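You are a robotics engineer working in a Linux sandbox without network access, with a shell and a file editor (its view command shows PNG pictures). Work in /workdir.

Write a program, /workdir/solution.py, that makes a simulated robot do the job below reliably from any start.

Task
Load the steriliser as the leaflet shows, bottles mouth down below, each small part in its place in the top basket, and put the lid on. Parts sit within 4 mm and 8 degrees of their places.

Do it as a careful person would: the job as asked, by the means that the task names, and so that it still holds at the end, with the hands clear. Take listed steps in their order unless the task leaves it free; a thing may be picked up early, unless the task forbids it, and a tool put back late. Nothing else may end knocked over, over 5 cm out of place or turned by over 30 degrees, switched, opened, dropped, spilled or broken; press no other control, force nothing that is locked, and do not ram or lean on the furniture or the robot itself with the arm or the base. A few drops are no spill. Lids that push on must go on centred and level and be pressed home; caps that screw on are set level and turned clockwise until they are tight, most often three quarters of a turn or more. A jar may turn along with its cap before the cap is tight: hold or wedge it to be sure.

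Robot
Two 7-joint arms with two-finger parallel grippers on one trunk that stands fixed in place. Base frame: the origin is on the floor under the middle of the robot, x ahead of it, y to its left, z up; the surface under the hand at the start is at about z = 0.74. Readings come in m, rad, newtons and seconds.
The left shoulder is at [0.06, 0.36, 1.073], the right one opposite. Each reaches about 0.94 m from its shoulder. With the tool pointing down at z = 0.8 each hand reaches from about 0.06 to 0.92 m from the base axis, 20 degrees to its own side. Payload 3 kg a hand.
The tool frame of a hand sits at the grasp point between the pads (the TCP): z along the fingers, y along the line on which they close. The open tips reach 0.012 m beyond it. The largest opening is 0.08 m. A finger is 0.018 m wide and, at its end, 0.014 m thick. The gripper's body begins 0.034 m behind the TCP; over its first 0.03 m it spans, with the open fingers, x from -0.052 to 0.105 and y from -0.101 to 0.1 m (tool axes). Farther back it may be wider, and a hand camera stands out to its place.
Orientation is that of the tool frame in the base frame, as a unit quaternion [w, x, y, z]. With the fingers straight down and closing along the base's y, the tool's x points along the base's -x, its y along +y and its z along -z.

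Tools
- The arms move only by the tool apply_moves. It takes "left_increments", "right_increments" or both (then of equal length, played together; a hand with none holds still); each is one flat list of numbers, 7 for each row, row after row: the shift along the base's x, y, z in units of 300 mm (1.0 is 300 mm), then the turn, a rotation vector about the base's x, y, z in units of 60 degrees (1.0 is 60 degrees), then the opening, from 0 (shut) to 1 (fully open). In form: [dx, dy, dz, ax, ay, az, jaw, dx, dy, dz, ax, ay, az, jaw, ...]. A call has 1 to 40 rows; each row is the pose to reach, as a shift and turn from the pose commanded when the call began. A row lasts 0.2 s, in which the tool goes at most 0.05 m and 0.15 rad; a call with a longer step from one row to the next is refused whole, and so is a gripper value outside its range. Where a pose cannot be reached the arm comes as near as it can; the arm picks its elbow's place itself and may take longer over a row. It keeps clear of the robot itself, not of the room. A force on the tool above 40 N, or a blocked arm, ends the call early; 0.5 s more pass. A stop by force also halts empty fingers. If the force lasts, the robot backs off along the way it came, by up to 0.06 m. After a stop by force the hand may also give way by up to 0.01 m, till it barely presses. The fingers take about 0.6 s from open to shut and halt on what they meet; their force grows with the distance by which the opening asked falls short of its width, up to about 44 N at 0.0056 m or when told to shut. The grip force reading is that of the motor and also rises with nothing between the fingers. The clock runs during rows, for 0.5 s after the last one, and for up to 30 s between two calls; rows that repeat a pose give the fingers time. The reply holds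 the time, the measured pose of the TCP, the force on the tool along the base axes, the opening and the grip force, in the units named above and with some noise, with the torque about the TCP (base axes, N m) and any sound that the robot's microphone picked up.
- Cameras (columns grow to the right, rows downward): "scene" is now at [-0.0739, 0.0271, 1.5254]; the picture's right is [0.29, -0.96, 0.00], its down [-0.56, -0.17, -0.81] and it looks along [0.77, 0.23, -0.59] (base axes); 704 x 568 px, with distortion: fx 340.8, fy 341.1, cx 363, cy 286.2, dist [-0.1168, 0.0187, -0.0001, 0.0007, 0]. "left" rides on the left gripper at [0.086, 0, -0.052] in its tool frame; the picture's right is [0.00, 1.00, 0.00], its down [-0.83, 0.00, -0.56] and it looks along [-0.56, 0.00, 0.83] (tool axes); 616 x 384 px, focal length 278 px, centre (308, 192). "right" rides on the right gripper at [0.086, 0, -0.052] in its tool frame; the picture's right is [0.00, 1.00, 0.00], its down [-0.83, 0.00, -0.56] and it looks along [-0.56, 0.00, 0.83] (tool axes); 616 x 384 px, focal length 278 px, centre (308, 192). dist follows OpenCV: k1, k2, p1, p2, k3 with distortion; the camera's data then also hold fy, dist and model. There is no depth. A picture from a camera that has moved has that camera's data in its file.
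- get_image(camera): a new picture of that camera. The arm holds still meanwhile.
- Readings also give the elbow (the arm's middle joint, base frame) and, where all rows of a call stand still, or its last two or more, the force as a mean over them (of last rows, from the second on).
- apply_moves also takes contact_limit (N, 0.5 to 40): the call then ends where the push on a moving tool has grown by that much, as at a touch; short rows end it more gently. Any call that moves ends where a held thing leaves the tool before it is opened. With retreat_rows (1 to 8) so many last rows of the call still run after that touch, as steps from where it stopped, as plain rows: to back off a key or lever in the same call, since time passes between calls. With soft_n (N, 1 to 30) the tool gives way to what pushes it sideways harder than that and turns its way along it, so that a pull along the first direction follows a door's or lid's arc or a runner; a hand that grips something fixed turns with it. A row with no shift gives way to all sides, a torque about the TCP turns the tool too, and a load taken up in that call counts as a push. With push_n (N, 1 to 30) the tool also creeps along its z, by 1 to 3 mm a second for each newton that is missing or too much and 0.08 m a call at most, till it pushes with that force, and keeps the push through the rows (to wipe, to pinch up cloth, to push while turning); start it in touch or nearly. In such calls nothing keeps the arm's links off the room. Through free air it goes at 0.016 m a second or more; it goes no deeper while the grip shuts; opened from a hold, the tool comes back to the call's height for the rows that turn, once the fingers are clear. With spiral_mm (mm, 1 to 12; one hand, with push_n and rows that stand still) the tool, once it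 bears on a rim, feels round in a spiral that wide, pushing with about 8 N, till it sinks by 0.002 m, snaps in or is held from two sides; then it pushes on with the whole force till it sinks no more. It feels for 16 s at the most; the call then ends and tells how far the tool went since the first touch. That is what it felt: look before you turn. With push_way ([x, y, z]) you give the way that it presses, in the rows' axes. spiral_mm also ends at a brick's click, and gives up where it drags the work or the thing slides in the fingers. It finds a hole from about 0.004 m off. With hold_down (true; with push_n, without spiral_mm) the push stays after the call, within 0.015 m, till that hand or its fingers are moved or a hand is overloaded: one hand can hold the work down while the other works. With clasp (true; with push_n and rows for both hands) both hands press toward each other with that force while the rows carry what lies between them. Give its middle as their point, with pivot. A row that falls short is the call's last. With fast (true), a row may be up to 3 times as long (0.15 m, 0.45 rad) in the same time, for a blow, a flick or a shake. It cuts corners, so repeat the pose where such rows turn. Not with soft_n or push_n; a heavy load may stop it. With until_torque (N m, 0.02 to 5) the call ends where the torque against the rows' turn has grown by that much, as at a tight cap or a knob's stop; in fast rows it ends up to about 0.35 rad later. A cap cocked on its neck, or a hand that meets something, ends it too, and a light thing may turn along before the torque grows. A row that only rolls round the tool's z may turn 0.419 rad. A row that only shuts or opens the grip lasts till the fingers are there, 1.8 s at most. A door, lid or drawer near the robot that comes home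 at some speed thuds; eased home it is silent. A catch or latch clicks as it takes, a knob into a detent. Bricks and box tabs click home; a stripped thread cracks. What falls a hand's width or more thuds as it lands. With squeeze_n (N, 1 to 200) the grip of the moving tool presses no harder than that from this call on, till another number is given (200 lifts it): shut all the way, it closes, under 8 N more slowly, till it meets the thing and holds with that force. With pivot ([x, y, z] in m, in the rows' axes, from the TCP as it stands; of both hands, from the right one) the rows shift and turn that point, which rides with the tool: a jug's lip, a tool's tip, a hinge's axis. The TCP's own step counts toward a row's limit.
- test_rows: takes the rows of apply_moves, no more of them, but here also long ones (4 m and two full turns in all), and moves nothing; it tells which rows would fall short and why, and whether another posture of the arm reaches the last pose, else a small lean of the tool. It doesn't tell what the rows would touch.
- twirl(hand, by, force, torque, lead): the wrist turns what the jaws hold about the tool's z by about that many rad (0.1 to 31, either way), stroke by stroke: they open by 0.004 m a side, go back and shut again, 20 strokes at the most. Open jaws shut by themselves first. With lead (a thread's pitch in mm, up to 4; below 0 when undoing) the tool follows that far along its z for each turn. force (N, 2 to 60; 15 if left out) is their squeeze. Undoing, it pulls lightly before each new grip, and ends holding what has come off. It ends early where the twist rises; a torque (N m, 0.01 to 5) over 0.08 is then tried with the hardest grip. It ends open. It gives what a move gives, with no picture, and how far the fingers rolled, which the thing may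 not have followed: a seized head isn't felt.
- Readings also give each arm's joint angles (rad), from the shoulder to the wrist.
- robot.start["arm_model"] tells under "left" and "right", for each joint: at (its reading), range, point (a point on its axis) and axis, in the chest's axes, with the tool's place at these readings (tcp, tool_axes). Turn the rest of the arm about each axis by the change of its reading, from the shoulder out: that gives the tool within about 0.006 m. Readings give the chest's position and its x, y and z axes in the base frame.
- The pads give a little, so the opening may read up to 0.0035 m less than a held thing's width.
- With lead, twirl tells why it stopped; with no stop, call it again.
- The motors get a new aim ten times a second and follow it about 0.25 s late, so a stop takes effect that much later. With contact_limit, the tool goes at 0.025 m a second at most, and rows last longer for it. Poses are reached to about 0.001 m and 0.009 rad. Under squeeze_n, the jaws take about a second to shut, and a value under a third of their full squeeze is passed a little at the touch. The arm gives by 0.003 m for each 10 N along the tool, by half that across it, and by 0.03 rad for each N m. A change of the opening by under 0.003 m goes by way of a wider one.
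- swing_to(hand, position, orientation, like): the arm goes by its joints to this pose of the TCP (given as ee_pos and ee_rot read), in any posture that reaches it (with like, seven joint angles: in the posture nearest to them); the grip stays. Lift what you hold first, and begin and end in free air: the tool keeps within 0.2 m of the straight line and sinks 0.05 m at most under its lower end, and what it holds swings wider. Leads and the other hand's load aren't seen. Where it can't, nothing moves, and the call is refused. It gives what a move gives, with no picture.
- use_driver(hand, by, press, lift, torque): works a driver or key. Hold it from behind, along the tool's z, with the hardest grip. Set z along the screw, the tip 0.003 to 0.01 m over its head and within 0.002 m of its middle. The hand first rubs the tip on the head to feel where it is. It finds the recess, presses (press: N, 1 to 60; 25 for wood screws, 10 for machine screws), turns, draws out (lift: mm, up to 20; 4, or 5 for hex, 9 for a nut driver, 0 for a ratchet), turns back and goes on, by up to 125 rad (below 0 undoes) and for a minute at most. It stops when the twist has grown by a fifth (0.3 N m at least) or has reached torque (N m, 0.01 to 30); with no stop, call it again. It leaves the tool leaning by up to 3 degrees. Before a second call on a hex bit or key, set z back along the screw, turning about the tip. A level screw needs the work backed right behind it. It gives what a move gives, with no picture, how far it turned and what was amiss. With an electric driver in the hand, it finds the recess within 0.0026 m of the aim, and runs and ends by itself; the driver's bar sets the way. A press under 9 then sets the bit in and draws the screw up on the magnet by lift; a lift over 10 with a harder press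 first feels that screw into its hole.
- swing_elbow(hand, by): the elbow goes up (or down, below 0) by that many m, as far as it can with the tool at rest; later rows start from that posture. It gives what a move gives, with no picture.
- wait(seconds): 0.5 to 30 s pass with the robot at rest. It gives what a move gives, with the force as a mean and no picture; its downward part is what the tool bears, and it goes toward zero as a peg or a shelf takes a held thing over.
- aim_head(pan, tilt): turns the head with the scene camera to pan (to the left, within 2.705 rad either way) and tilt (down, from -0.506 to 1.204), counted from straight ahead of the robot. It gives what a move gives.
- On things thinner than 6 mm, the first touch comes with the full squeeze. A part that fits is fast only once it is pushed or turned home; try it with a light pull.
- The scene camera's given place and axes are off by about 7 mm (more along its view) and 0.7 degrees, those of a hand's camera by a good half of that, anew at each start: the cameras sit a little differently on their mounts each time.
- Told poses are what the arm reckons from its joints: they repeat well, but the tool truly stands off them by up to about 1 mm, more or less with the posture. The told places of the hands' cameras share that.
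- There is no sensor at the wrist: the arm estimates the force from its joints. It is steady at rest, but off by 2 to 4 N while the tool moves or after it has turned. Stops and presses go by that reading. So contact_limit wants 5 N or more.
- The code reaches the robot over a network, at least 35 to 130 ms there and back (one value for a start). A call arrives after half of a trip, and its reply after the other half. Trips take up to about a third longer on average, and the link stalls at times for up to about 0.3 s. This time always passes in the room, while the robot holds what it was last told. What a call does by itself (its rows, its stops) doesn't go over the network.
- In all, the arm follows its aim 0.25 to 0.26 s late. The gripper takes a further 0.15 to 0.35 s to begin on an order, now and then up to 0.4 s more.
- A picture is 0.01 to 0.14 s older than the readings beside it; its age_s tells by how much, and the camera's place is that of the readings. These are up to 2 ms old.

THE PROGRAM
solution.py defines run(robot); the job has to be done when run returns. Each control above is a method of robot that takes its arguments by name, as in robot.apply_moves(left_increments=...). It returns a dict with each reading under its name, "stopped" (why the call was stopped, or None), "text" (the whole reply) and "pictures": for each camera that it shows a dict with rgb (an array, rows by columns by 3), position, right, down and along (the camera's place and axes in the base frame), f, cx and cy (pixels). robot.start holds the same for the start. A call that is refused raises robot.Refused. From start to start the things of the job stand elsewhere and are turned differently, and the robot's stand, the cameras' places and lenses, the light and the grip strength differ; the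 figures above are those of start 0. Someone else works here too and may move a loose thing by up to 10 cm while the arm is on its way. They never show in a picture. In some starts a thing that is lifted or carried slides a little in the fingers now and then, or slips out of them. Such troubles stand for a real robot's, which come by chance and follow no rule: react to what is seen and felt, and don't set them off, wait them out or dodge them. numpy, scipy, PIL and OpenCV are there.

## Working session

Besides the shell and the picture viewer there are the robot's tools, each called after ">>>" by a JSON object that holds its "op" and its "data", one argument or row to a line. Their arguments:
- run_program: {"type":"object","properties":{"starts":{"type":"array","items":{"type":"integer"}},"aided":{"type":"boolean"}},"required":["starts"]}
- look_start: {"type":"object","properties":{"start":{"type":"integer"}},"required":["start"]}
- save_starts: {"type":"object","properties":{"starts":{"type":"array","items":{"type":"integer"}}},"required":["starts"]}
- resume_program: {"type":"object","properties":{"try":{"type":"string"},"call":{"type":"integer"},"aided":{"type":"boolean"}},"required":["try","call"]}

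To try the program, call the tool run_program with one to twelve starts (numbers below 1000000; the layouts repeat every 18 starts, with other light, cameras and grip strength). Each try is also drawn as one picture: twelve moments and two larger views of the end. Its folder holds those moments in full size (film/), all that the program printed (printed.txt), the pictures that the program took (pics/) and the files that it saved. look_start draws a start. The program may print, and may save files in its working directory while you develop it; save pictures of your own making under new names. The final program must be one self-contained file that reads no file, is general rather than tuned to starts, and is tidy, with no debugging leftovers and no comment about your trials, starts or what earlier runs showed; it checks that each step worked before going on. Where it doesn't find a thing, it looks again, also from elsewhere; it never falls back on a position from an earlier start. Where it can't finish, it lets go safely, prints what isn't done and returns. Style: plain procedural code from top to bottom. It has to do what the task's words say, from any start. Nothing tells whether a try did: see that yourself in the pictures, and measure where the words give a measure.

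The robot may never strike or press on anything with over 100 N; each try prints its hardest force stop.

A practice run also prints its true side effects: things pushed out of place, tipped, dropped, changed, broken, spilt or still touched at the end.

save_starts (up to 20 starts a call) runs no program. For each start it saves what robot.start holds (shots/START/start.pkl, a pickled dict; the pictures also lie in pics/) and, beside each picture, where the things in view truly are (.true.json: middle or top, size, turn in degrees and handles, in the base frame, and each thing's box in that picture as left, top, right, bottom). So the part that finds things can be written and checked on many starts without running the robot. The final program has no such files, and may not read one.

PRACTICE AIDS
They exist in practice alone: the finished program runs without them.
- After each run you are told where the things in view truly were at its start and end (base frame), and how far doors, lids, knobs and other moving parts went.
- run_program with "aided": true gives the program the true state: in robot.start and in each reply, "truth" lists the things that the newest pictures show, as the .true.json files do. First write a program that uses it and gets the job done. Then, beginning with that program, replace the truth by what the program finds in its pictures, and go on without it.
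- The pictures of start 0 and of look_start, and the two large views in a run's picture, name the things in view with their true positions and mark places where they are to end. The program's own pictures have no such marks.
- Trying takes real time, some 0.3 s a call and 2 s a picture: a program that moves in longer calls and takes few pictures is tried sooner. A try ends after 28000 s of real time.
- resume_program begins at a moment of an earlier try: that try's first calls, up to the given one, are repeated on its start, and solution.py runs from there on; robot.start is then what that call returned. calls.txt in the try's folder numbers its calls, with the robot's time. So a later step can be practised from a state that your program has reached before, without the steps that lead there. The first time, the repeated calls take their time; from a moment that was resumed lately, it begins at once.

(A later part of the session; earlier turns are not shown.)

View /workdir/pics/m_scene_0.png

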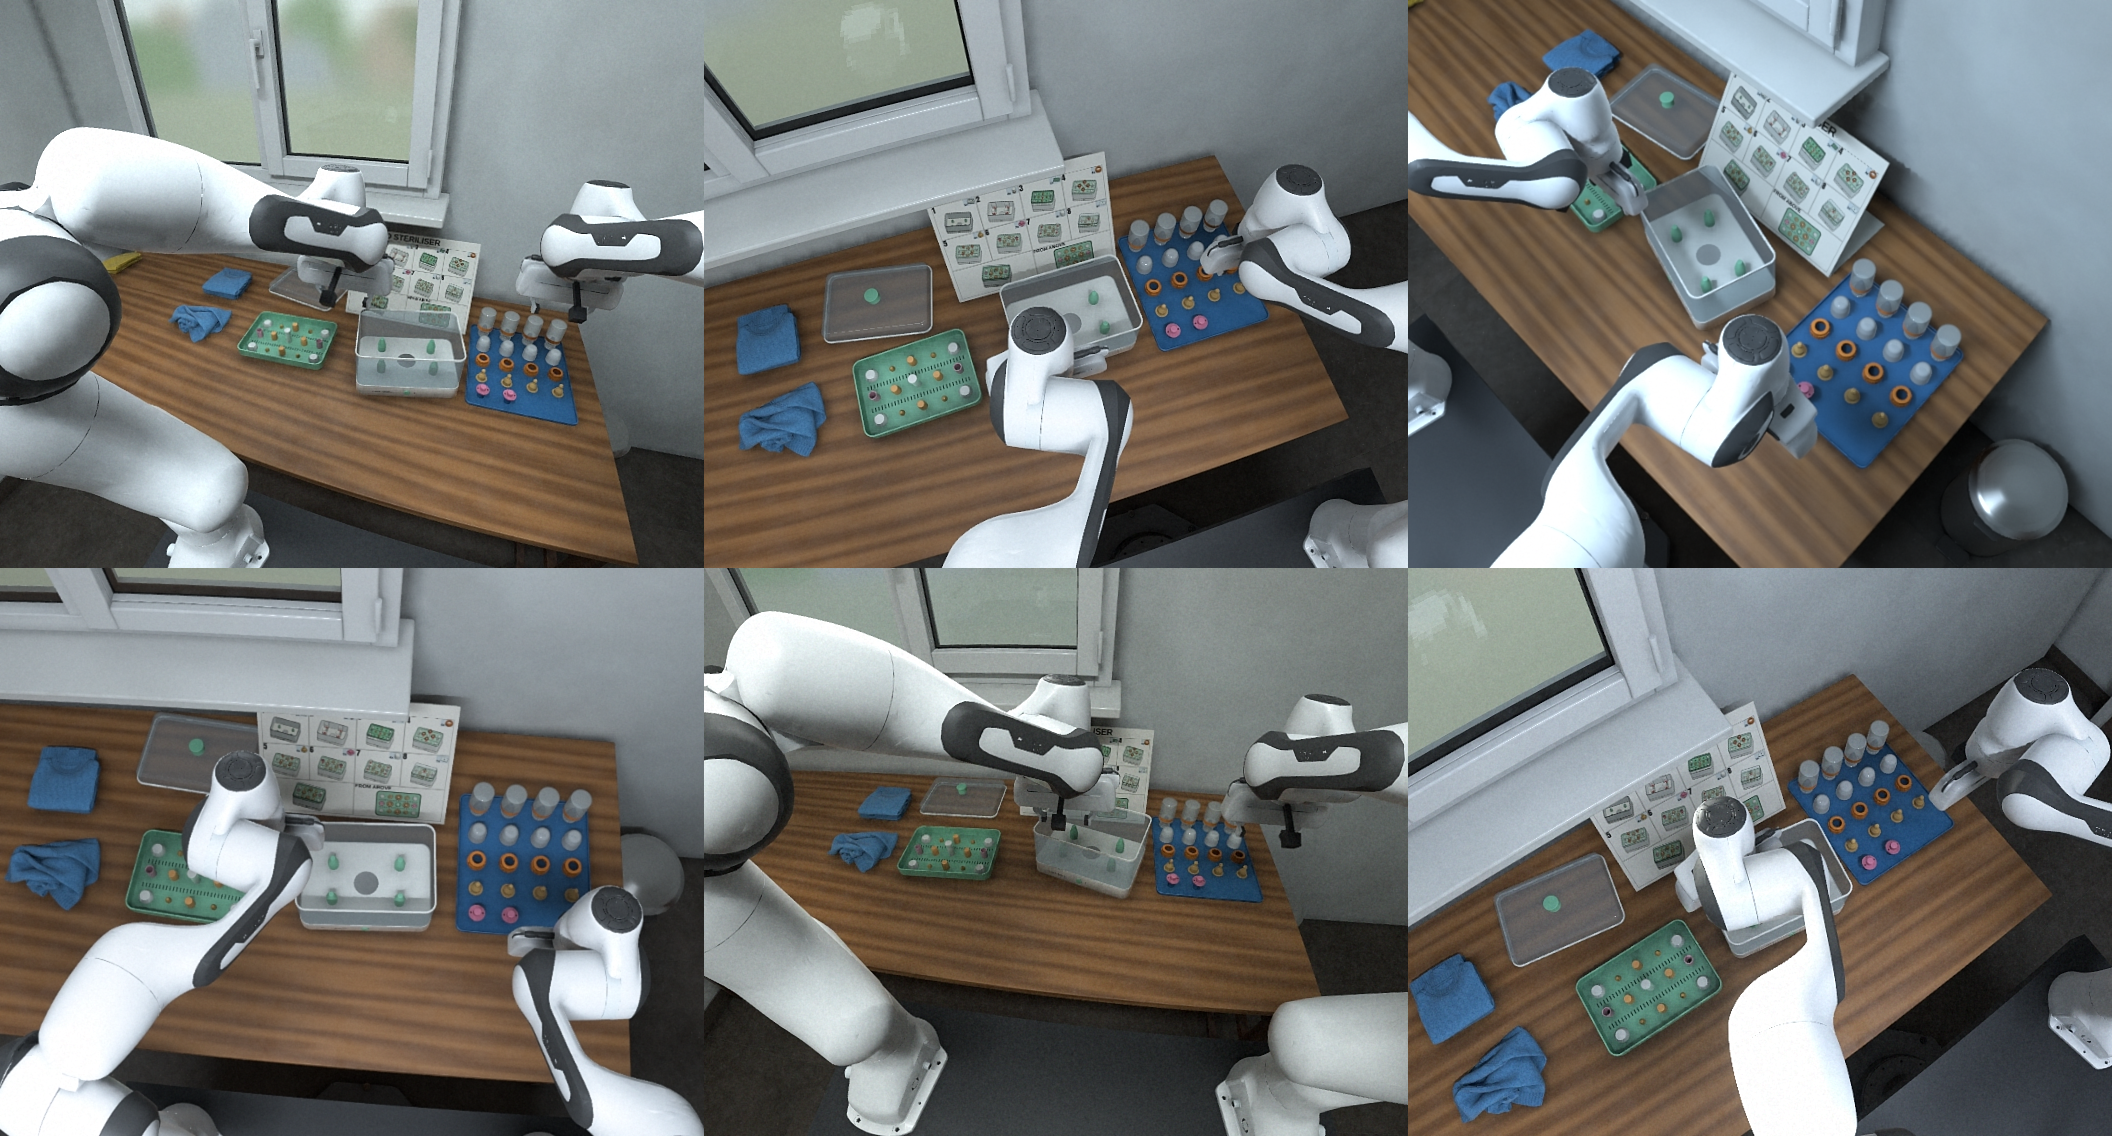

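View /workdir/pics/m_scene_1.png

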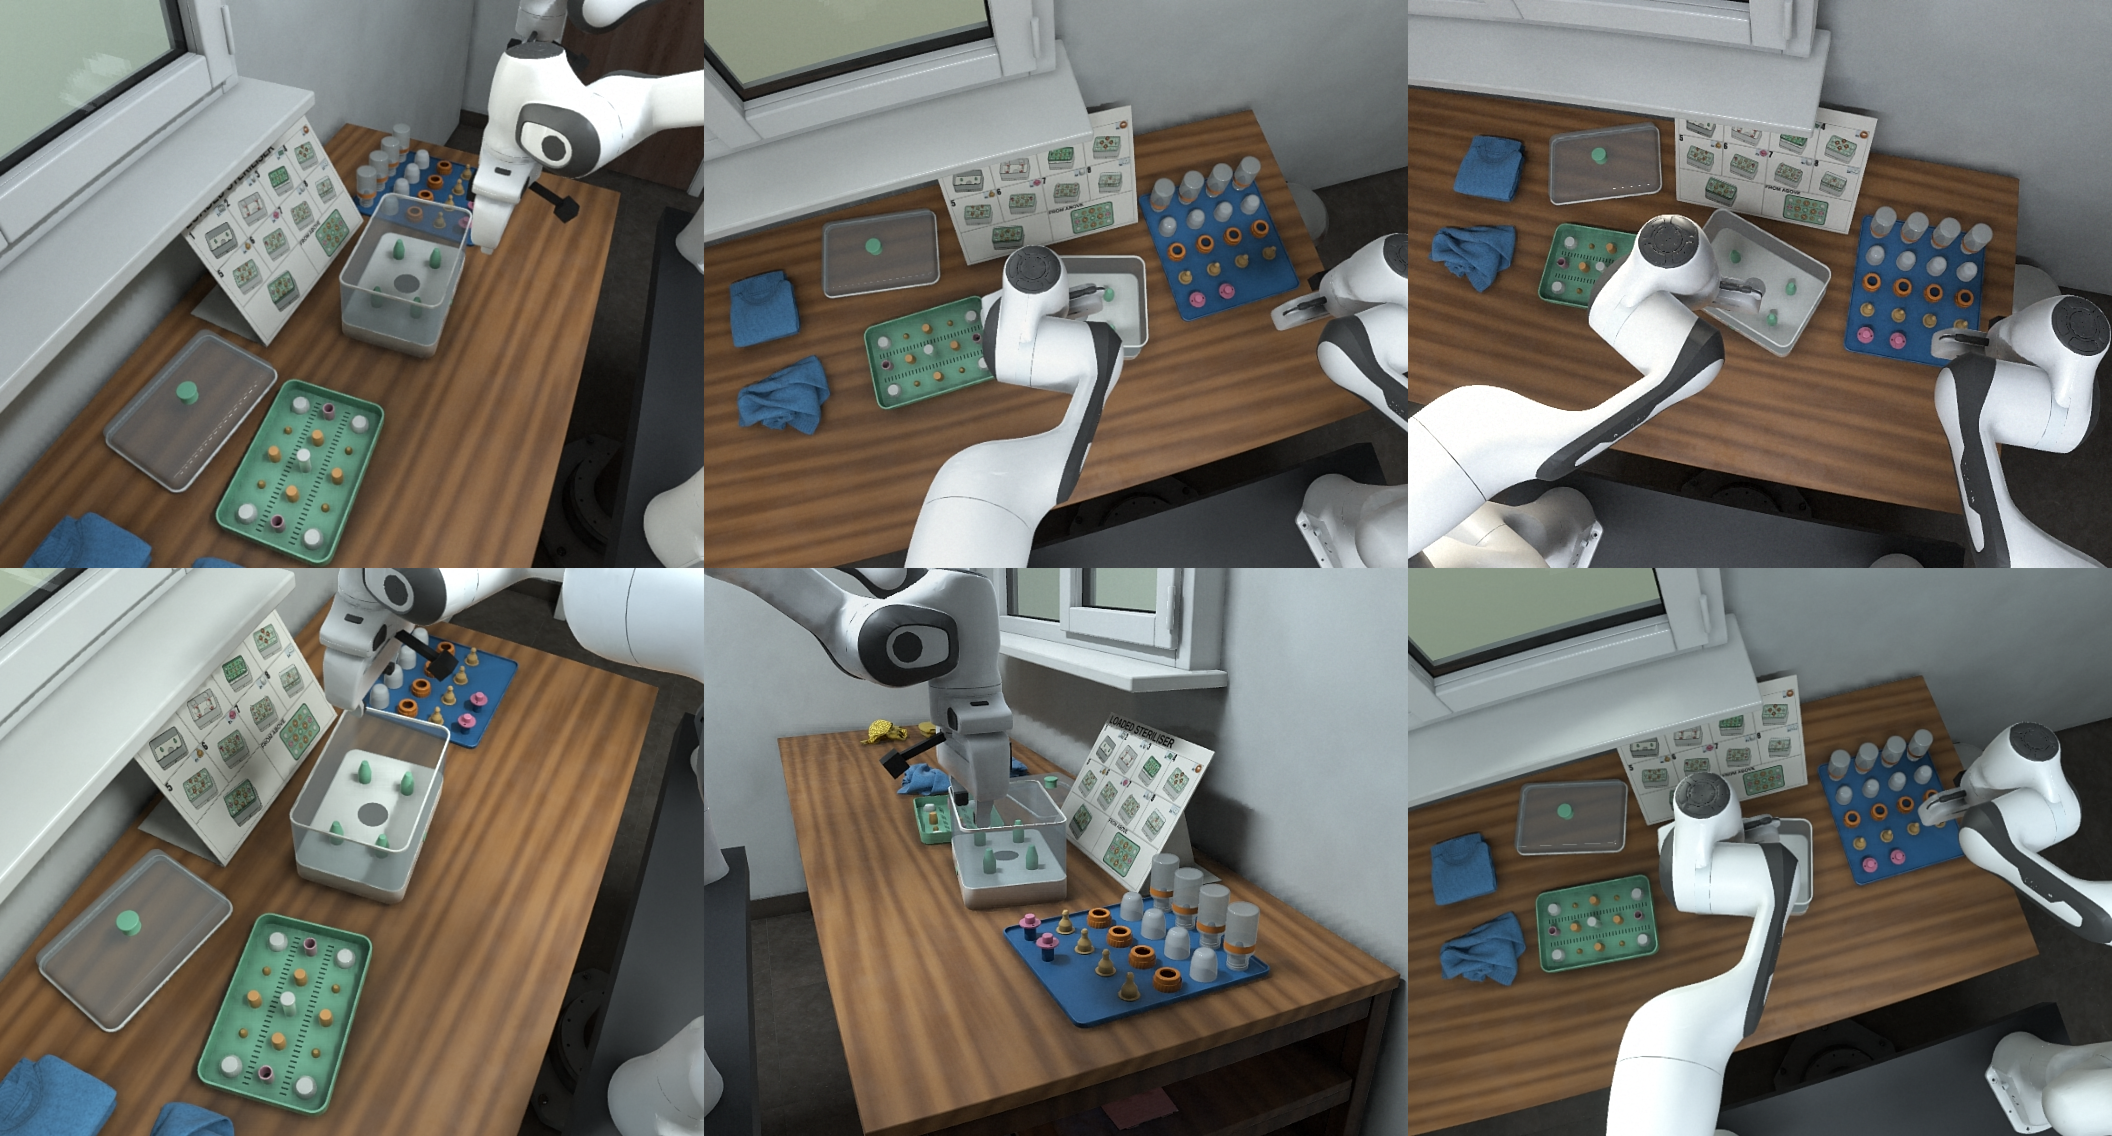

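View /workdir/pics/m_scene_2.png

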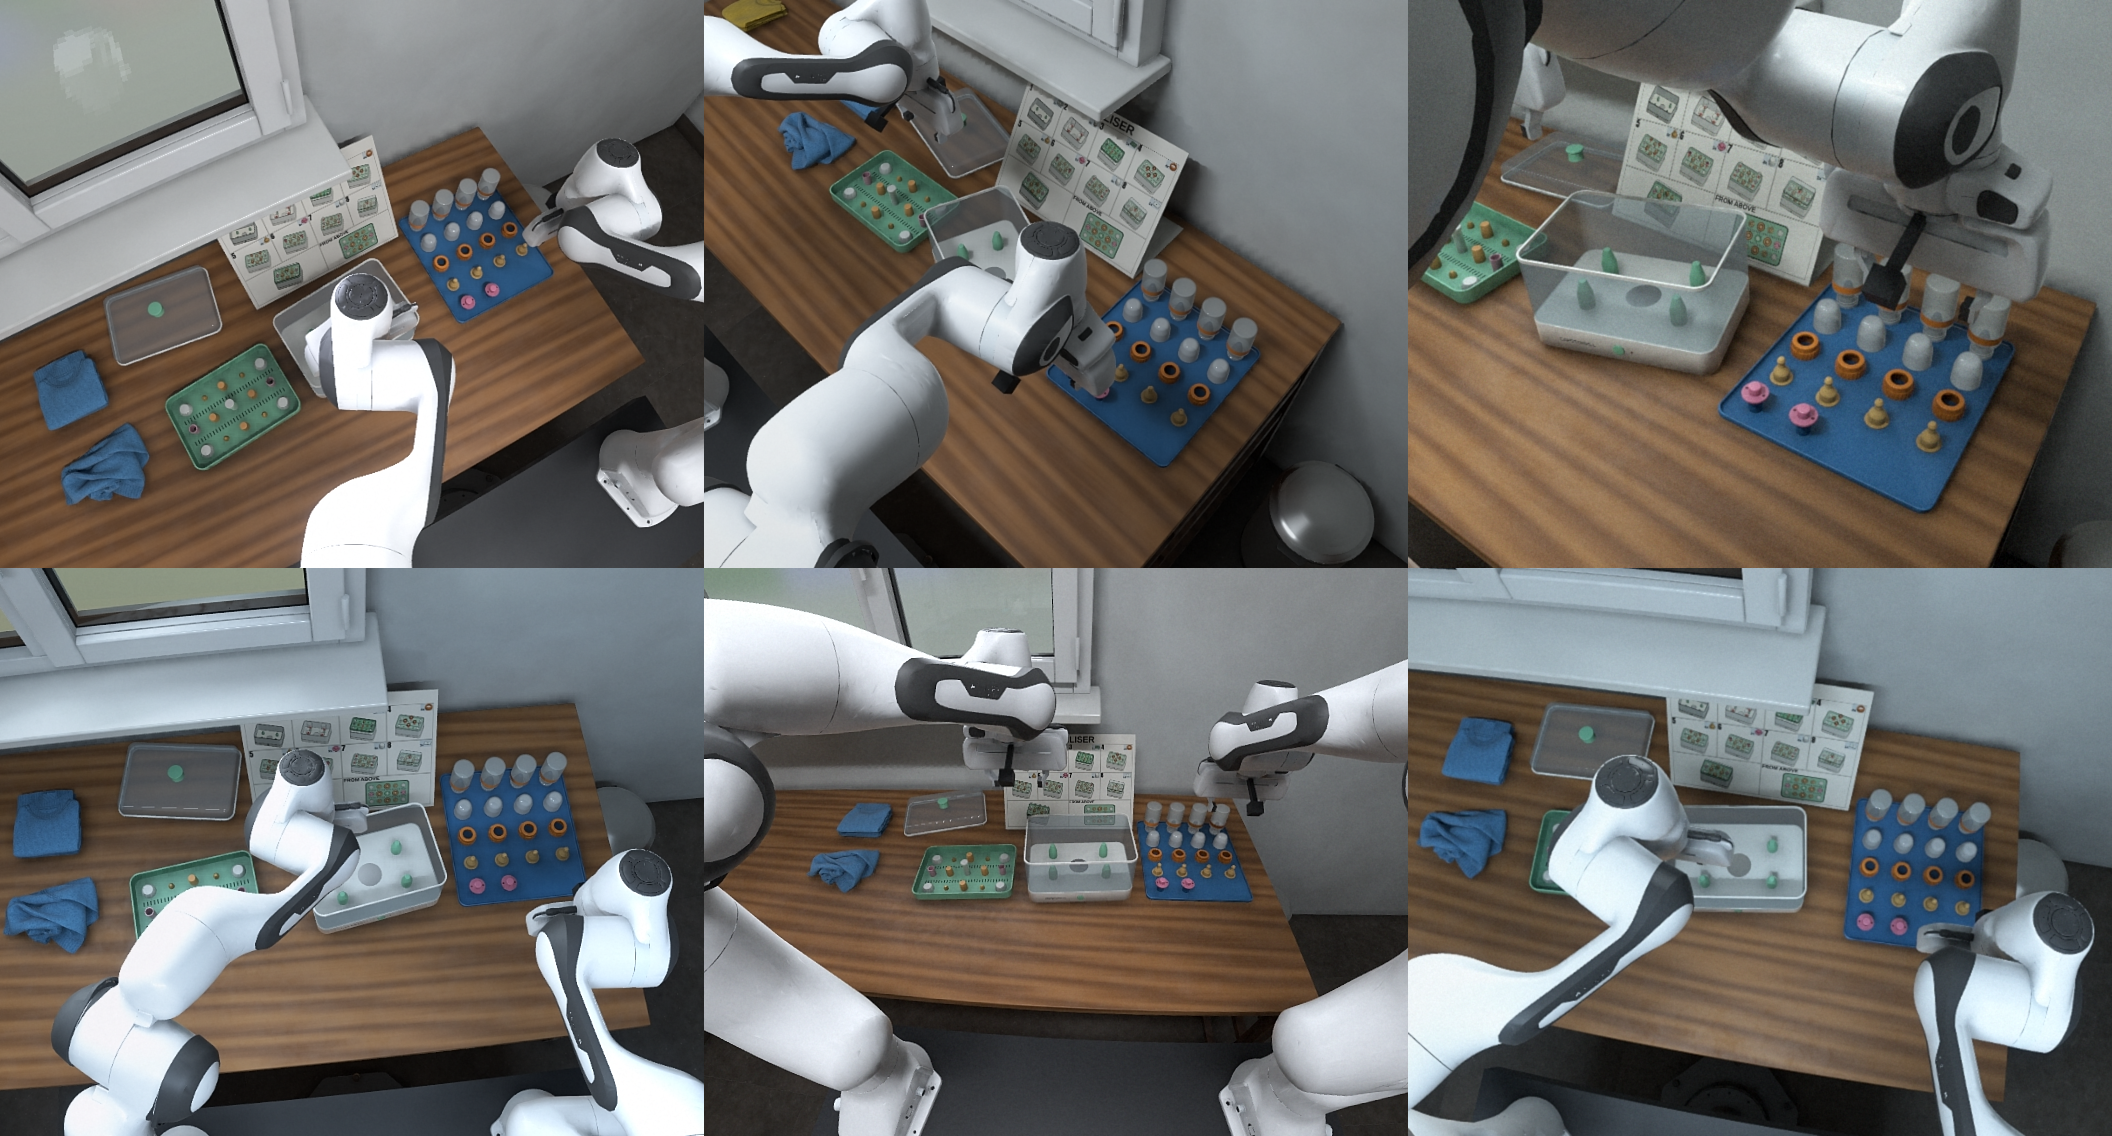

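```bash
cd /workdir; python3 -c "
import json,glob,pickle,collections,numpy as np
for s in range(18):
    T={}
    for c in ['scene','left','right']:
        d=json.load(open(f'shots/{s}/pics/000_{c}.true.json'))
        for t in d['things']:
            T[(t['name'],tuple(t['centre']))]=t
    st=pickle.load(open(f'shots/{s}/start.pkl','rb'))
    print('---',s,list(collections.Counter(k[0] for k in T).values()),st['left_ee_pos'],st['left_ee_rot'],st['right_ee_pos'],st['right_ee_rot'],st.get('head pan, tilt'),st['chest position'],st['arm_model']['left']['point'][0],st['arm_model']['left']['axis'][0])
    print('    ',st['pictures']['scene']['position'],st['pictures']['scene']['f'],st['pictures']['left']['f'],st['pictures']['right']['f'],st['pictures']['left'].get('dist'), set(k[0] for k in T))
"
```

```text
--- 0 [1, 4, 4, 4, 3] [0.4842, 0.2396, 1.075] [0.001, -0.001, 1.0, -0.001] [0.5713, -0.2113, 1.0718] [0.0, 0.0, 1.0, 0.0] [0.293, 0.63] [-0.0001, 0.0001, 1.0728] [0.06, 0.36, 0.0] [0.0, 0.0, -1.0]
     [-0.0739  0.0271  1.5254] 340.8 277.5 277.5 None {'washed ring', 'washed bottle', 'steriliser base', 'washed hood', 'latex teat'}
--- 1 [1, 4, 4, 4, 3] [0.5043, 0.1658, 1.0358] [0.0, 0.0, 1.0, 0.0] [0.6275, -0.2735, 1.0189] [0.0, -0.001, 1.0, 0.0] None [-0.0001, -0.0, 1.073] [0.06, 0.36, 0.0] [0.0, 0.0, -1.0]
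     [0.2972 0.184  1.8884] 495.3 277.5 277.5 None {'washed ring', 'washed bottle', 'steriliser base', 'washed hood', 'latex teat'}
--- 2 [1, 4, 4, 4, 3] [0.5559, 0.2221, 1.0453] [0.0, 0.0, 1.0, 0.0] [0.4425, -0.2659, 1.0587] [-0.001, 0.0, 1.0, 0.0] None [-0.0002, -0.0, 1.073] [0.06, 0.36, 0.0] [0.0, 0.0, -1.0]
     [ 0.2283 -0.5072  2.0623] 696.8 277.5 277.5 None {'washed ring', 'washed bottle', 'steriliser base', 'washed hood', 'latex teat'}
--- 3 [1, 4, 4, 4, 3] [0.5674, 0.1989, 1.1034] [0.0, 0.0, 1.0, 0.0] [0.4271, -0.3164, 1.0557] [0.0, -0.001, 1.0, 0.0] None [0.0, 0.0, 1.073] [0.06, 0.36, 0.0] [0.0, 0.0, -1.0]
     [ 0.157  -0.0069  2.2093] 696.7 277.5 277.5 None {'washed ring', 'washed bottle', 'steriliser base', 'washed hood', 'latex teat'}
--- 4 [1, 4, 4, 4, 3] [0.4794, 0.0753, 1.0401] [0.0, 0.0, 1.0, 0.0] [0.4808, -0.335, 1.0421] [0.0, 0.0, 1.0, 0.0] [0.112, 0.791] [-0.0001, 0.0, 1.073] [0.06, 0.36, 0.0] [0.0, 0.0, -1.0]
     [-0.0778  0.0097  1.5108] 355.8 277.5 277.5 None {'washed ring', 'washed bottle', 'steriliser base', 'washed hood', 'latex teat'}
--- 5 [1, 4, 4, 4, 3] [0.6706, 0.1658, 1.0059] [0.0, 0.0, 1.0, 0.0] [0.5521, -0.2661, 1.1055] [0.0, -0.002, 1.0, 0.0] None [0.0001, 0.0, 1.0733] [0.06, 0.36, 0.0] [0.0, 0.0, -1.0]
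     [0.3958 0.2766 1.9023] 511.2 277.5 277.5 None {'washed ring', 'washed bottle', 'steriliser base', 'washed hood', 'latex teat'}
--- 6 [1, 4, 4, 4, 3] [0.4949, 0.1456, 1.0442] [0.0, -0.001, 1.0, -0.001] [0.5514, -0.2792, 1.0789] [-0.002, -0.001, 1.0, 0.0] None [0.0, 0.0001, 1.073] [0.06, 0.36, 0.0] [0.0, 0.0, -1.0]
     [0.4017 0.8211 1.6052] 544.2 277.5 277.5 None {'washed ring', 'washed bottle', 'steriliser base', 'washed hood', 'latex teat'}
--- 7 [1, 4, 4, 4, 3] [0.558, 0.1382, 1.0122] [0.001, -0.001, 1.0, -0.001] [0.442, -0.3287, 1.0252] [0.0, 0.0, 1.0, 0.0] None [-0.0, -0.0002, 1.0732] [0.06, 0.36, 0.0] [0.0, 0.0, -1.0]
     [0.3373 0.1476 1.9103] 527.9 277.5 277.5 None {'washed ring', 'washed bottle', 'steriliser base', 'washed hood', 'latex teat'}
--- 8 [1, 4, 4, 4, 3] [0.522, 0.1032, 1.0725] [0.0, 0.0, 1.0, 0.0] [0.5035, -0.3638, 1.0879] [0.0, -0.001, 1.0, 0.0] None [0.0001, 0.0001, 1.073] [0.06, 0.36, 0.0] [0.0, 0.0, -1.0]
     [ 0.3453 -0.0477  1.9118] 529.3 277.5 277.5 None {'washed ring', 'washed bottle', 'steriliser base', 'washed hood', 'latex teat'}
--- 9 [1, 4, 4, 4, 3] [0.6277, 0.12, 1.0957] [0.001, 0.0, 1.0, 0.0] [0.5049, -0.3488, 1.0908] [0.0, 0.0, 1.0, 0.0] None [-0.0, 0.0, 1.0731] [0.06, 0.36, 0.0] [0.0, 0.0, -1.0]
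     [0.3531 0.736  1.6715] 645.6 277.5 277.5 None {'washed ring', 'washed bottle', 'steriliser base', 'washed hood', 'latex teat'}
--- 10 [1, 4, 4, 4, 3] [0.5925, 0.2101, 1.1089] [0.0, -0.001, 1.0, 0.0] [0.4815, -0.2879, 1.0265] [0.0, -0.001, 1.0, -0.001] None [0.0, 0.0001, 1.0731] [0.06, 0.36, 0.0] [0.0, 0.0, -1.0]
     [ 0.2477 -1.1141  1.3018] 696.8 277.5 277.5 None {'washed ring', 'washed bottle', 'steriliser base', 'washed hood', 'latex teat'}
--- 11 [1, 4, 4, 4, 3] [0.6335, 0.1669, 1.0746] [0.0, 0.0, 1.0, 0.0] [0.5973, -0.2905, 1.0517] [-0.001, 0.0, 1.0, 0.0] None [-0.0001, 0.0002, 1.073] [0.06, 0.36, 0.0] [0.0, 0.0, -1.0]
     [0.385  0.1601 1.9252] 503.6 277.5 277.5 None {'washed ring', 'washed bottle', 'steriliser base', 'washed hood', 'latex teat'}
--- 12 [1, 4, 4, 4, 3] [0.5279, 0.1076, 1.0548] [0.0, 0.0, 1.0, 0.0] [0.5727, -0.387, 1.0059] [0.0, 0.0, 1.0, 0.0] None [0.0, 0.0001, 1.0732] [0.06, 0.36, 0.0] [0.0, 0.0, -1.0]
     [0.3346 0.1945 1.9298] 497.3 277.5 277.5 None {'washed ring', 'washed bottle', 'steriliser base', 'washed hood', 'latex teat'}
--- 13 [1, 4, 4, 4, 3] [0.6537, 0.2496, 1.1113] [0.0, -0.001, 1.0, 0.001] [0.4758, -0.2461, 1.0565] [0.0, -0.001, 1.0, 0.0] None [0.0002, 0.0002, 1.073] [0.06, 0.36, 0.0] [0.0, 0.0, -1.0]
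     [ 0.1128 -0.6126  1.9484] 696.8 277.5 277.5 None {'washed ring', 'washed bottle', 'steriliser base', 'washed hood', 'latex teat'}
--- 14 [1, 4, 4, 4, 3] [0.5254, 0.101, 1.0958] [0.0, 0.0, 1.0, 0.0] [0.5552, -0.4119, 1.0342] [0.0, -0.001, 1.0, 0.0] None [-0.0001, 0.0001, 1.0731] [0.06, 0.36, 0.0] [0.0, 0.0, -1.0]
     [ 0.0617 -0.5759  1.4344] 696.8 277.5 277.5 None {'washed ring', 'washed bottle', 'steriliser base', 'washed hood', 'latex teat'}
--- 15 [1, 4, 4, 4, 3] [0.6314, 0.0325, 1.009] [0.0, 0.0, 1.0, 0.0] [0.3851, -0.3991, 1.1119] [0.0, 0.0, 1.0, 0.001] None [0.0, -0.0, 1.0729] [0.06, 0.36, 0.0] [0.0, 0.0, -1.0]
     [ 0.1482 -0.0069  2.204 ] 677.2 277.5 277.5 None {'washed ring', 'washed bottle', 'steriliser base', 'washed hood', 'latex teat'}
--- 16 [1, 4, 4, 4, 3] [0.5456, 0.145, 1.1065] [0.0, 0.0, 1.0, 0.0] [0.5911, -0.3348, 1.0219] [0.0, 0.001, 1.0, 0.0] [0.04, 0.773] [0.0, 0.0, 1.073] [0.06, 0.36, 0.0] [0.0, 0.0, -1.0]
     [-0.0764  0.0034  1.5124] 355.4 277.5 277.5 None {'washed ring', 'washed bottle', 'steriliser base', 'washed hood', 'latex teat'}
--- 17 [1, 4, 4, 4, 3] [0.6042, 0.0981, 1.1027] [0.0, 0.0, 1.0, 0.0] [0.5288, -0.391, 1.0779] [0.0, 0.0, 1.0, 0.0] None [-0.0001, -0.0001, 1.073] [0.06, 0.36, 0.0] [0.0, 0.0, -1.0]
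     [ 0.3929 -0.0982  1.9178] 542.6 277.5 277.5 None {'washed ring', 'washed bottle', 'steriliser base', 'washed hood', 'latex teat'}
```

```bash
mkdir -p /workdir/dev; cd /workdir; cat > solution.py <<'EOF'
import numpy as np, pickle, json
from scipy.spatial.transform import Rotation as Rot

def run(robot):
    st = robot.start
    print(st.keys())
    print(json.dumps(st.get('truth'), default=str)[:3000])
    cmd = {}
    for h in ('left','right'):
        q = st[h+'_ee_rot']
        cmd[h] = [np.array(st[h+'_ee_pos']), Rot.from_quat([q[1],q[2],q[3],q[0]])]
    DOWN = Rot.from_quat([0,1,0,0])
    def go(h, p, R, jaw=1.0):
        p0,R0 = cmd[h]
        d = np.array(p)-p0; w = (R*R0.inv()).as_rotvec()
        n = int(max(np.linalg.norm(d)/0.04, np.linalg.norm(w)/0.12))+1
        rows=[]
        for i in range(1,n+1):
            rows += list(d*i/n/0.3)+list(w*i/n/(np.pi/3))+[jaw]
        r = robot.apply_moves(**{h+'_increments':[float(x) for x in rows]})
        cmd[h]=[np.array(p),R]
        print(r['text'], r['pictures'].keys())
        return r
    shots=[]
    def snap(h):
        r = robot.get_image(camera=h)
        print(r['text'], r.keys())
        shots.append(r)
    Ry=lambda a: Rot.from_euler('y',a,degrees=True)
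    Rz=lambda a: Rot.from_euler('z',a,degrees=True)
    go('right',[0.5,-0.35,1.07],DOWN)
    go('left',[0.66,0.12,1.05],Ry(-20)*DOWN); snap('left')
    go('left',[0.74,0.12,1.02],Ry(-20)*DOWN); snap('left')
    go('left',[0.74,0.20,1.02],Ry(-20)*DOWN); snap('left')
    go('left',[0.74,0.04,1.02],Ry(-20)*DOWN); snap('left')
    go('left',[0.76,0.04,0.95],Ry(-10)*DOWN); snap('left')
    go('left',[0.76,0.2,0.95],Ry(-10)*DOWN); snap('left')
    go('left',[0.56,0.11,1.05],Ry(25)*DOWN); snap('left')
    go('left',[0.6,0.44,1.0],Ry(25)*DOWN); snap('left')
    go('left',[0.6,0.44,0.87],Ry(0)*DOWN); snap('left')
    go('left',[0.55,0.44,0.87],Ry(-20)*DOWN); snap('left')
    go('left',[0.72,0.44,0.9],Ry(0)*DOWN); snap('left')
    go('left',[0.6,0.44,1.0],Ry(0)*DOWN)
    go('right',[0.6,-0.22,0.9],DOWN); snap('right')
    go('right',[0.55,-0.15,0.83],Ry(-20)*DOWN); snap('right')
    go('right',[0.7,-0.22,0.88],Ry(-20)*DOWN); snap('right')
    go('right',[0.7,-0.22,1.0],Ry(25)*DOWN); snap('right')
    pickle.dump(shots,open('shots.pkl','wb'))
EOF
```

```text
(no output)
```

>>> {"op": "run_program", "data": {
  "starts": [0],
  "aided": true
}}

```text
start 0: the program ran to its end; ended at 31 s after 32 calls; force stops 0; side effects: none; picture: runs/002_start0/film.png
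truly, at the start (base frame, m): steriliser base middle [0.606, 0.108, 0.818], turned -77.0 degrees; washed bottle middle [0.828, -0.112, 0.794], turned -90.0 degrees; washed hood middle [0.764, -0.112, 0.765], turned -90.0 degrees; washed ring middle [0.7, -0.112, 0.754], turned -90.0 degrees; latex teat middle [0.636, -0.112, 0.763], turned -90.0 degrees; washed bottle middle [0.828, -0.184, 0.794], turned -90.0 degrees; washed hood middle [0.764, -0.184, 0.765], turned -90.0 degrees; washed ring middle [0.7, -0.184, 0.754], turned -90.0 degrees; latex teat middle [0.636, -0.184, 0.763], turned -90.0 degrees; washed bottle middle [0.828, -0.256, 0.794], turned -90.0 degrees; washed hood middle [0.764, -0.256, 0.765], turned -90.0 degrees; washed ring middle [0.7, -0.256, 0.754], turned -90.0 degrees; latex teat middle [0.636, -0.256, 0.763], turned -90.0 degrees; washed bottle middle [0.828, -0.328, 0.794], turned -90.0 degrees; washed hood middle [0.764, -0.328, 0.765], turned -90.0 degrees; washed ring middle [0.7, -0.328, 0.754], turned -90.0 degrees
truly, at the end (base frame, m): steriliser base middle [0.606, 0.108, 0.818], turned -77.0 degrees; washed bottle middle [0.828, -0.112, 0.794], turned -90.0 degrees; washed hood middle [0.764, -0.112, 0.765], turned -90.0 degrees; washed ring middle [0.7, -0.112, 0.754], turned -90.0 degrees; latex teat middle [0.636, -0.112, 0.763], turned -90.0 degrees; washed bottle middle [0.828, -0.184, 0.794], turned -90.0 degrees; washed hood middle [0.764, -0.184, 0.765], turned -90.0 degrees; washed ring middle [0.7, -0.184, 0.754], turned -90.0 degrees; latex teat middle [0.636, -0.184, 0.763], turned -90.0 degrees; washed bottle middle [0.828, -0.256, 0.794], turned -90.0 degrees; washed hood middle [0.764, -0.256, 0.765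], turned -90.0 degrees; washed ring middle [0.7, -0.256, 0.754], turned -90.0 degrees; latex teat middle [0.636, -0.256, 0.763], turned -90.0 degrees; washed bottle middle [0.828, -0.328, 0.794], turned -90.0 degrees; washed hood middle [0.764, -0.328, 0.765], turned -90.0 degrees; washed ring middle [0.7, -0.328, 0.754], turned -90.0 degrees
99, -0.141]
left_elbow: [0.165, 0.3768, 1.3821]
right_ee_pos: [0.5496, -0.1503, 0.8302]
right_ee_rot: [0.175, 0.002, 0.985, 0.001]
right_wrist_force: [1.6, -0.7, 0.9]
right_wrist_torque: [0.03, 0.21, 0.06]
right_grip_width: 0.0799
right_grip_force: 0.1
right_joint angles: [0.693, 0.377, -0.337, 2.44, -0.548, 0.023, 0.948]
right_elbow: [0.223, -0.26, 1.3379]
right joints allow a turn about the tool's z of: [2.443, -5.061]
chest position: [-0.0001, -0.0001, 1.0728]
chest axes: [[1.0, 0.0, -0.0001], [0.0, 1.0, 0.0002], [0.0001, -0.0002, 1.0]]
head pan, tilt: [0.293, 0.63] dict_keys([])
taken dict_keys(['stopped', 'text', 'taken', 'truth', 'pictures'])
time_s: 28.5
left_ee_pos: [0.5995, 0.4396, 0.9993]
left_ee_rot: [-0.001, 0.001, 1.0, 0.001]
left_wrist_force: [0.2, 0.6, -0.3]
left_wrist_torque: [-0.04, -0.15, 0.09]
left_grip_width: 0.0799
left_grip_force: 0.1
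left_joint angles: [-0.218, 0.077, 0.073, 2.169, -0.009, 0.899, -0.141]
left_elbow: [0.165, 0.3768, 1.3821]
right_ee_pos: [0.7, -0.2201, 0.8797]
right_ee_rot: [0.172, 0.001, 0.985, 0.001]
right_wrist_force: [1.4, 1.2, 0.9]
right_wrist_torque: [0.02, 0.16, 0.0]
right_grip_width: 0.0799
right_grip_force: 0.1
right_joint angles: [0.175, 0.478, 0.028, 2.054, -0.29, 0.279, 0.463]
right_elbow: [0.2751, -0.32, 1.3158]
right joints allow a turn about the tool's z of: [2.443, -4.712]
chest position: [-0.0001, 0.0002, 1.0728]
chest axes: [[1.0, -0.0001, 0.0], [0.0001, 1.0, -0.0001], [0.0, 0.0001, 1.0]]
head pan, tilt: [0.293, 0.63] dict_keys([])
taken dict_keys(['stopped', 'text', 'taken', 'truth', 'pictures'])
time_s: 30.8
left_ee_pos: [0.5996, 0.4395, 0.9993]
left_ee_rot: [-0.001, 0.001, 1.0, 0.001]
left_wrist_force: [0.3, 0.8, -0.1]
left_wrist_torque: [0.02, 0.02, 0.05]
left_grip_width: 0.0799
left_grip_force: 0.0
left_joint angles: [-0.218, 0.077, 0.073, 2.168, -0.009, 0.899, -0.141]
left_elbow: [0.165, 0.3768, 1.3821]
right_ee_pos: [0.6992, -0.2205, 1.0003]
right_ee_rot: [-0.216, -0.002, 0.976, 0.0]
right_wrist_force: [-0.3, 0.3, 0.1]
right_wrist_torque: [-0.04, -0.02, -0.06]
right_grip_width: 0.0799
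right_grip_force: 0.0
right_joint angles: [0.073, 0.717, 0.178, 1.161, -0.019, 1.698, 0.23]
right_elbow: [0.3269, -0.3259, 1.2581]
right joints allow a turn about the tool's z of: [1.92, -4.189]
chest position: [-0.0001, 0.0, 1.0728]
chest axes: [[1.0, 0.0, 0.0], [0.0, 1.0, 0.0001], [0.0, -0.0001, 1.0]]
head pan, tilt: [0.293, 0.63] dict_keys([])
taken dict_keys(['stopped', 'text', 'taken', 'truth', 'pictures'])
```

```bash
cd /workdir; ls -R runs | head -80; head -c 5000 runs/002_start0/printed.txt
```

```text
runs:
002_start0

runs/002_start0:
calls.txt
film
film.png
pics
printed.txt
shots.pkl
solution.py

runs/002_start0/film:
00_0s.png
01_6s.png
02_6s.png
03_13s.png
04_13s.png
05_19s.png
06_19s.png
07_25s.png
08_25s.png
09_31s.png
10_31s.png
11_31s.png

runs/002_start0/pics:
000_left.json
000_left.png
000_right.json
000_right.png
000_scene.json
000_scene.png
003_left.json
003_left.png
005_left.json
005_left.png
008_left.json
008_left.png
010_left.json
010_left.png
012_left.json
012_left.png
014_left.json
014_left.png
017_left.json
017_left.png
019_left.json
019_left.png
022_left.json
022_left.png
024_left.json
024_left.png
026_left.json
026_left.png
030_right.json
030_right.png
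032_right.json
032_right.png
034_right.json
034_right.png
037_right.json
037_right.png
dict_keys(['stopped', 'text', 'time_s', 'left_ee_pos', 'left_ee_rot', 'left_wrist_force', 'left_wrist_torque', 'left_grip_width', 'left_grip_force', 'left_joint angles', 'left_elbow', 'right_ee_pos', 'right_ee_rot', 'right_wrist_force', 'right_wrist_torque', 'right_grip_width', 'right_grip_force', 'right_joint angles', 'right_elbow', 'chest position', 'chest axes', 'head pan, tilt', 'truth', 'pictures', 'arm_model'])
[{"name": "steriliser base", "centre": [0.606, 0.108, 0.818], "size": [0.28, 0.19, 0.156], "yaw": -77.0, "tilt": 0, "foot_top_z": [0.74, 0.896]}, {"name": "washed bottle", "centre": [0.828, -0.112, 0.794], "size": [0.048, 0.048, 0.1], "yaw": -90.0, "tilt": 0, "foot_top_z": [0.744, 0.844]}, {"name": "washed hood", "centre": [0.764, -0.112, 0.765], "size": [0.042, 0.042, 0.043], "yaw": -90.0, "tilt": 0, "foot_top_z": [0.744, 0.787]}, {"name": "washed ring", "centre": [0.7, -0.112, 0.754], "size": [0.042, 0.042, 0.02], "yaw": -90.0, "tilt": 0, "foot_top_z": [0.744, 0.764]}, {"name": "latex teat", "centre": [0.636, -0.112, 0.763], "size": [0.032, 0.03, 0.038], "yaw": -90.0, "tilt": 0, "foot_top_z": [0.744, 0.782]}, {"name": "washed bottle", "centre": [0.828, -0.184, 0.794], "size": [0.048, 0.048, 0.1], "yaw": -90.0, "tilt": 0, "foot_top_z": [0.744, 0.844]}, {"name": "washed hood", "centre": [0.764, -0.184, 0.765], "size": [0.042, 0.042, 0.043], "yaw": -90.0, "tilt": 0, "foot_top_z": [0.744, 0.787]}, {"name": "washed ring", "centre": [0.7, -0.184, 0.754], "size": [0.042, 0.042, 0.02], "yaw": -90.0, "tilt": 0, "foot_top_z": [0.744, 0.764]}, {"name": "latex teat", "centre": [0.636, -0.184, 0.763], "size": [0.032, 0.03, 0.038], "yaw": -90.0, "tilt": 0, "foot_top_z": [0.744, 0.782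]}, {"name": "washed bottle", "centre": [0.828, -0.256, 0.794], "size": [0.048, 0.048, 0.1], "yaw": -90.0, "tilt": 0, "foot_top_z": [0.744, 0.844]}, {"name": "washed hood", "centre": [0.764, -0.256, 0.765], "size": [0.042, 0.042, 0.043], "yaw": -90.0, "tilt": 0, "foot_top_z": [0.744, 0.787]}, {"name": "washed ring", "centre": [0.7, -0.256, 0.754], "size": [0.042, 0.042, 0.02], "yaw": -90.0, "tilt": 0, "foot_top_z": [0.744, 0.764]}, {"name": "latex teat", "centre": [0.636, -0.256, 0.763], "size": [0.032, 0.03, 0.038], "yaw": -90.0, "tilt": 0, "foot_top_z": [0.744, 0.782]}, {"name": "washed bottle", "centre": [0.828, -0.328, 0.794], "size": [0.048, 0.048, 0.1], "yaw": -90.0, "tilt": 0, "foot_top_z": [0.744, 0.844]}, {"name": "washed hood", "centre": [0.764, -0.328, 0.765], "size": [0.042, 0.042, 0.043], "yaw": -90.0, "tilt": 0, "foot_top_z": [0.744, 0.787]}, {"name": "washed ring", "centre": [0.7, -0.328, 0.754], "size": [0.042, 0.042, 0.02], "yaw": -90.0, "tilt": 0, "foot_top_z": [0.744, 0.764]}]
time_s: 1.4
left_ee_pos: [0.4843, 0.2398, 1.0748]
left_ee_rot: [0.0, -0.001, 1.0, -0.001]
left_wrist_force: [-0.1, 2.6, -0.5]
left_wrist_torque: [-0.32, -0.08, -0.01]
left_grip_width: 0.0799
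left_grip_force: 0.1
left_joint angles: [0.136, -0.326, 0.131, 2.409, 0.049, 1.056, 0.237]
left_elbow: [0.035, 0.353, 1.399]
right_ee_pos: [0.4997, -0.3504, 1.0699]
right_ee_rot: [0.001, 0.0, 1.0, 0.002]
right_wrist_force: [0.1, 0.1, 0.1]
right_wrist_torque: [0.0, 0.16, 0.05]
right_grip_width: 0.0799
right_grip_force: 0.0
right_joint angles: [0.075, -0.323, -0.052, 2.421, -0.016, 1.04, 0.033]
right_elbow: [0.0379, -0.366, 1.3991]
right joints allow a turn about the tool's z of: [2.094, -4.538]
chest position: [0.0001, 0.0003, 1.0728]
chest axes: [[1.0, -0.0001, -0.0002], [0.0001, 1.0, -0.0001], [0.0002, 0.0001, 1.0]]
head pan, tilt: [0.293, 0.63] dict_keys([])
time_s: 3.3
left_ee_pos: [0.6605, 0.1189, 1.0494]
left_ee_rot: [0.173, 0.001, 0.985, 0.001]
left_wrist_force: [-0.2, 1.9, -1.1]
left_wrist_torque: [-0.09, -0.18, -0.03]
left_grip_width: 0.0799
left_grip_force: 0.1
left_joint angles: [0.185, 0.182, 0.223, 1.998, -0.286, 0.665, 0.597]
left_elbow: [0.19, 0.3169, 1.369]
right_ee_pos: [0.4995, -0.3508, 1.0698]
right_ee_rot: [0.0, 0.0, 1.0, 0.0]
right_wrist_force: [-0.2, 0.5, -0.2]
right_wrist_torque: [0.11, 0.02, -0.1]
right_grip_width: 0.0799
right_grip_force: 0.0
right_joint angles: [0.075, -0.323, -0.051, 2.421, -0.019, 1.044, 0.037]
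right_elbow: [0.0379, -0.366, 1.3991]
left joints allow a turn about the tool's z of: [4.363, -1.571]
chest position: [0.0001, 0.0, 1.0728]
chest axes: [[1.0, -0.0001, -0.0001], [0.0001, 1.0, 0.0001], [0.0001, -0.0001, 1.0]]
head pan, tilt: [0.293, 0.63] dict_keys([])
taken dict_keys(['stopped', 'text', 'taken', 'truth', 'pictures'])
time_s: 4.8
left_ee_pos: [0.7401, 0.1196, 1.0194]
left_ee_rot: [0.174, 0.002, 0.985, 0.001]
left_wrist_force: [0.4, 2.7, -0.8]
left_wrist_torque: [-0.12, -0.11, -0.02]
left_grip_width: 0.0799
left_grip_force: 0.1
left_joint angles: [0.185, 0.431, 0.194, 1.719, -0.314, 0.691, 0.557]
left_elbow: [0.2589, 0.307, 1.3261]
right_ee_pos: [0.4996, -0.3506, 1.0697]
right_ee_rot: [0.0, 0.0, 1.0, 0.0]
right_wrist_force: [0.6, 0.5, 0.0]
right_wrist_torque: [-0.08, -0.03, -0.05]
right_grip_width: 0.
```

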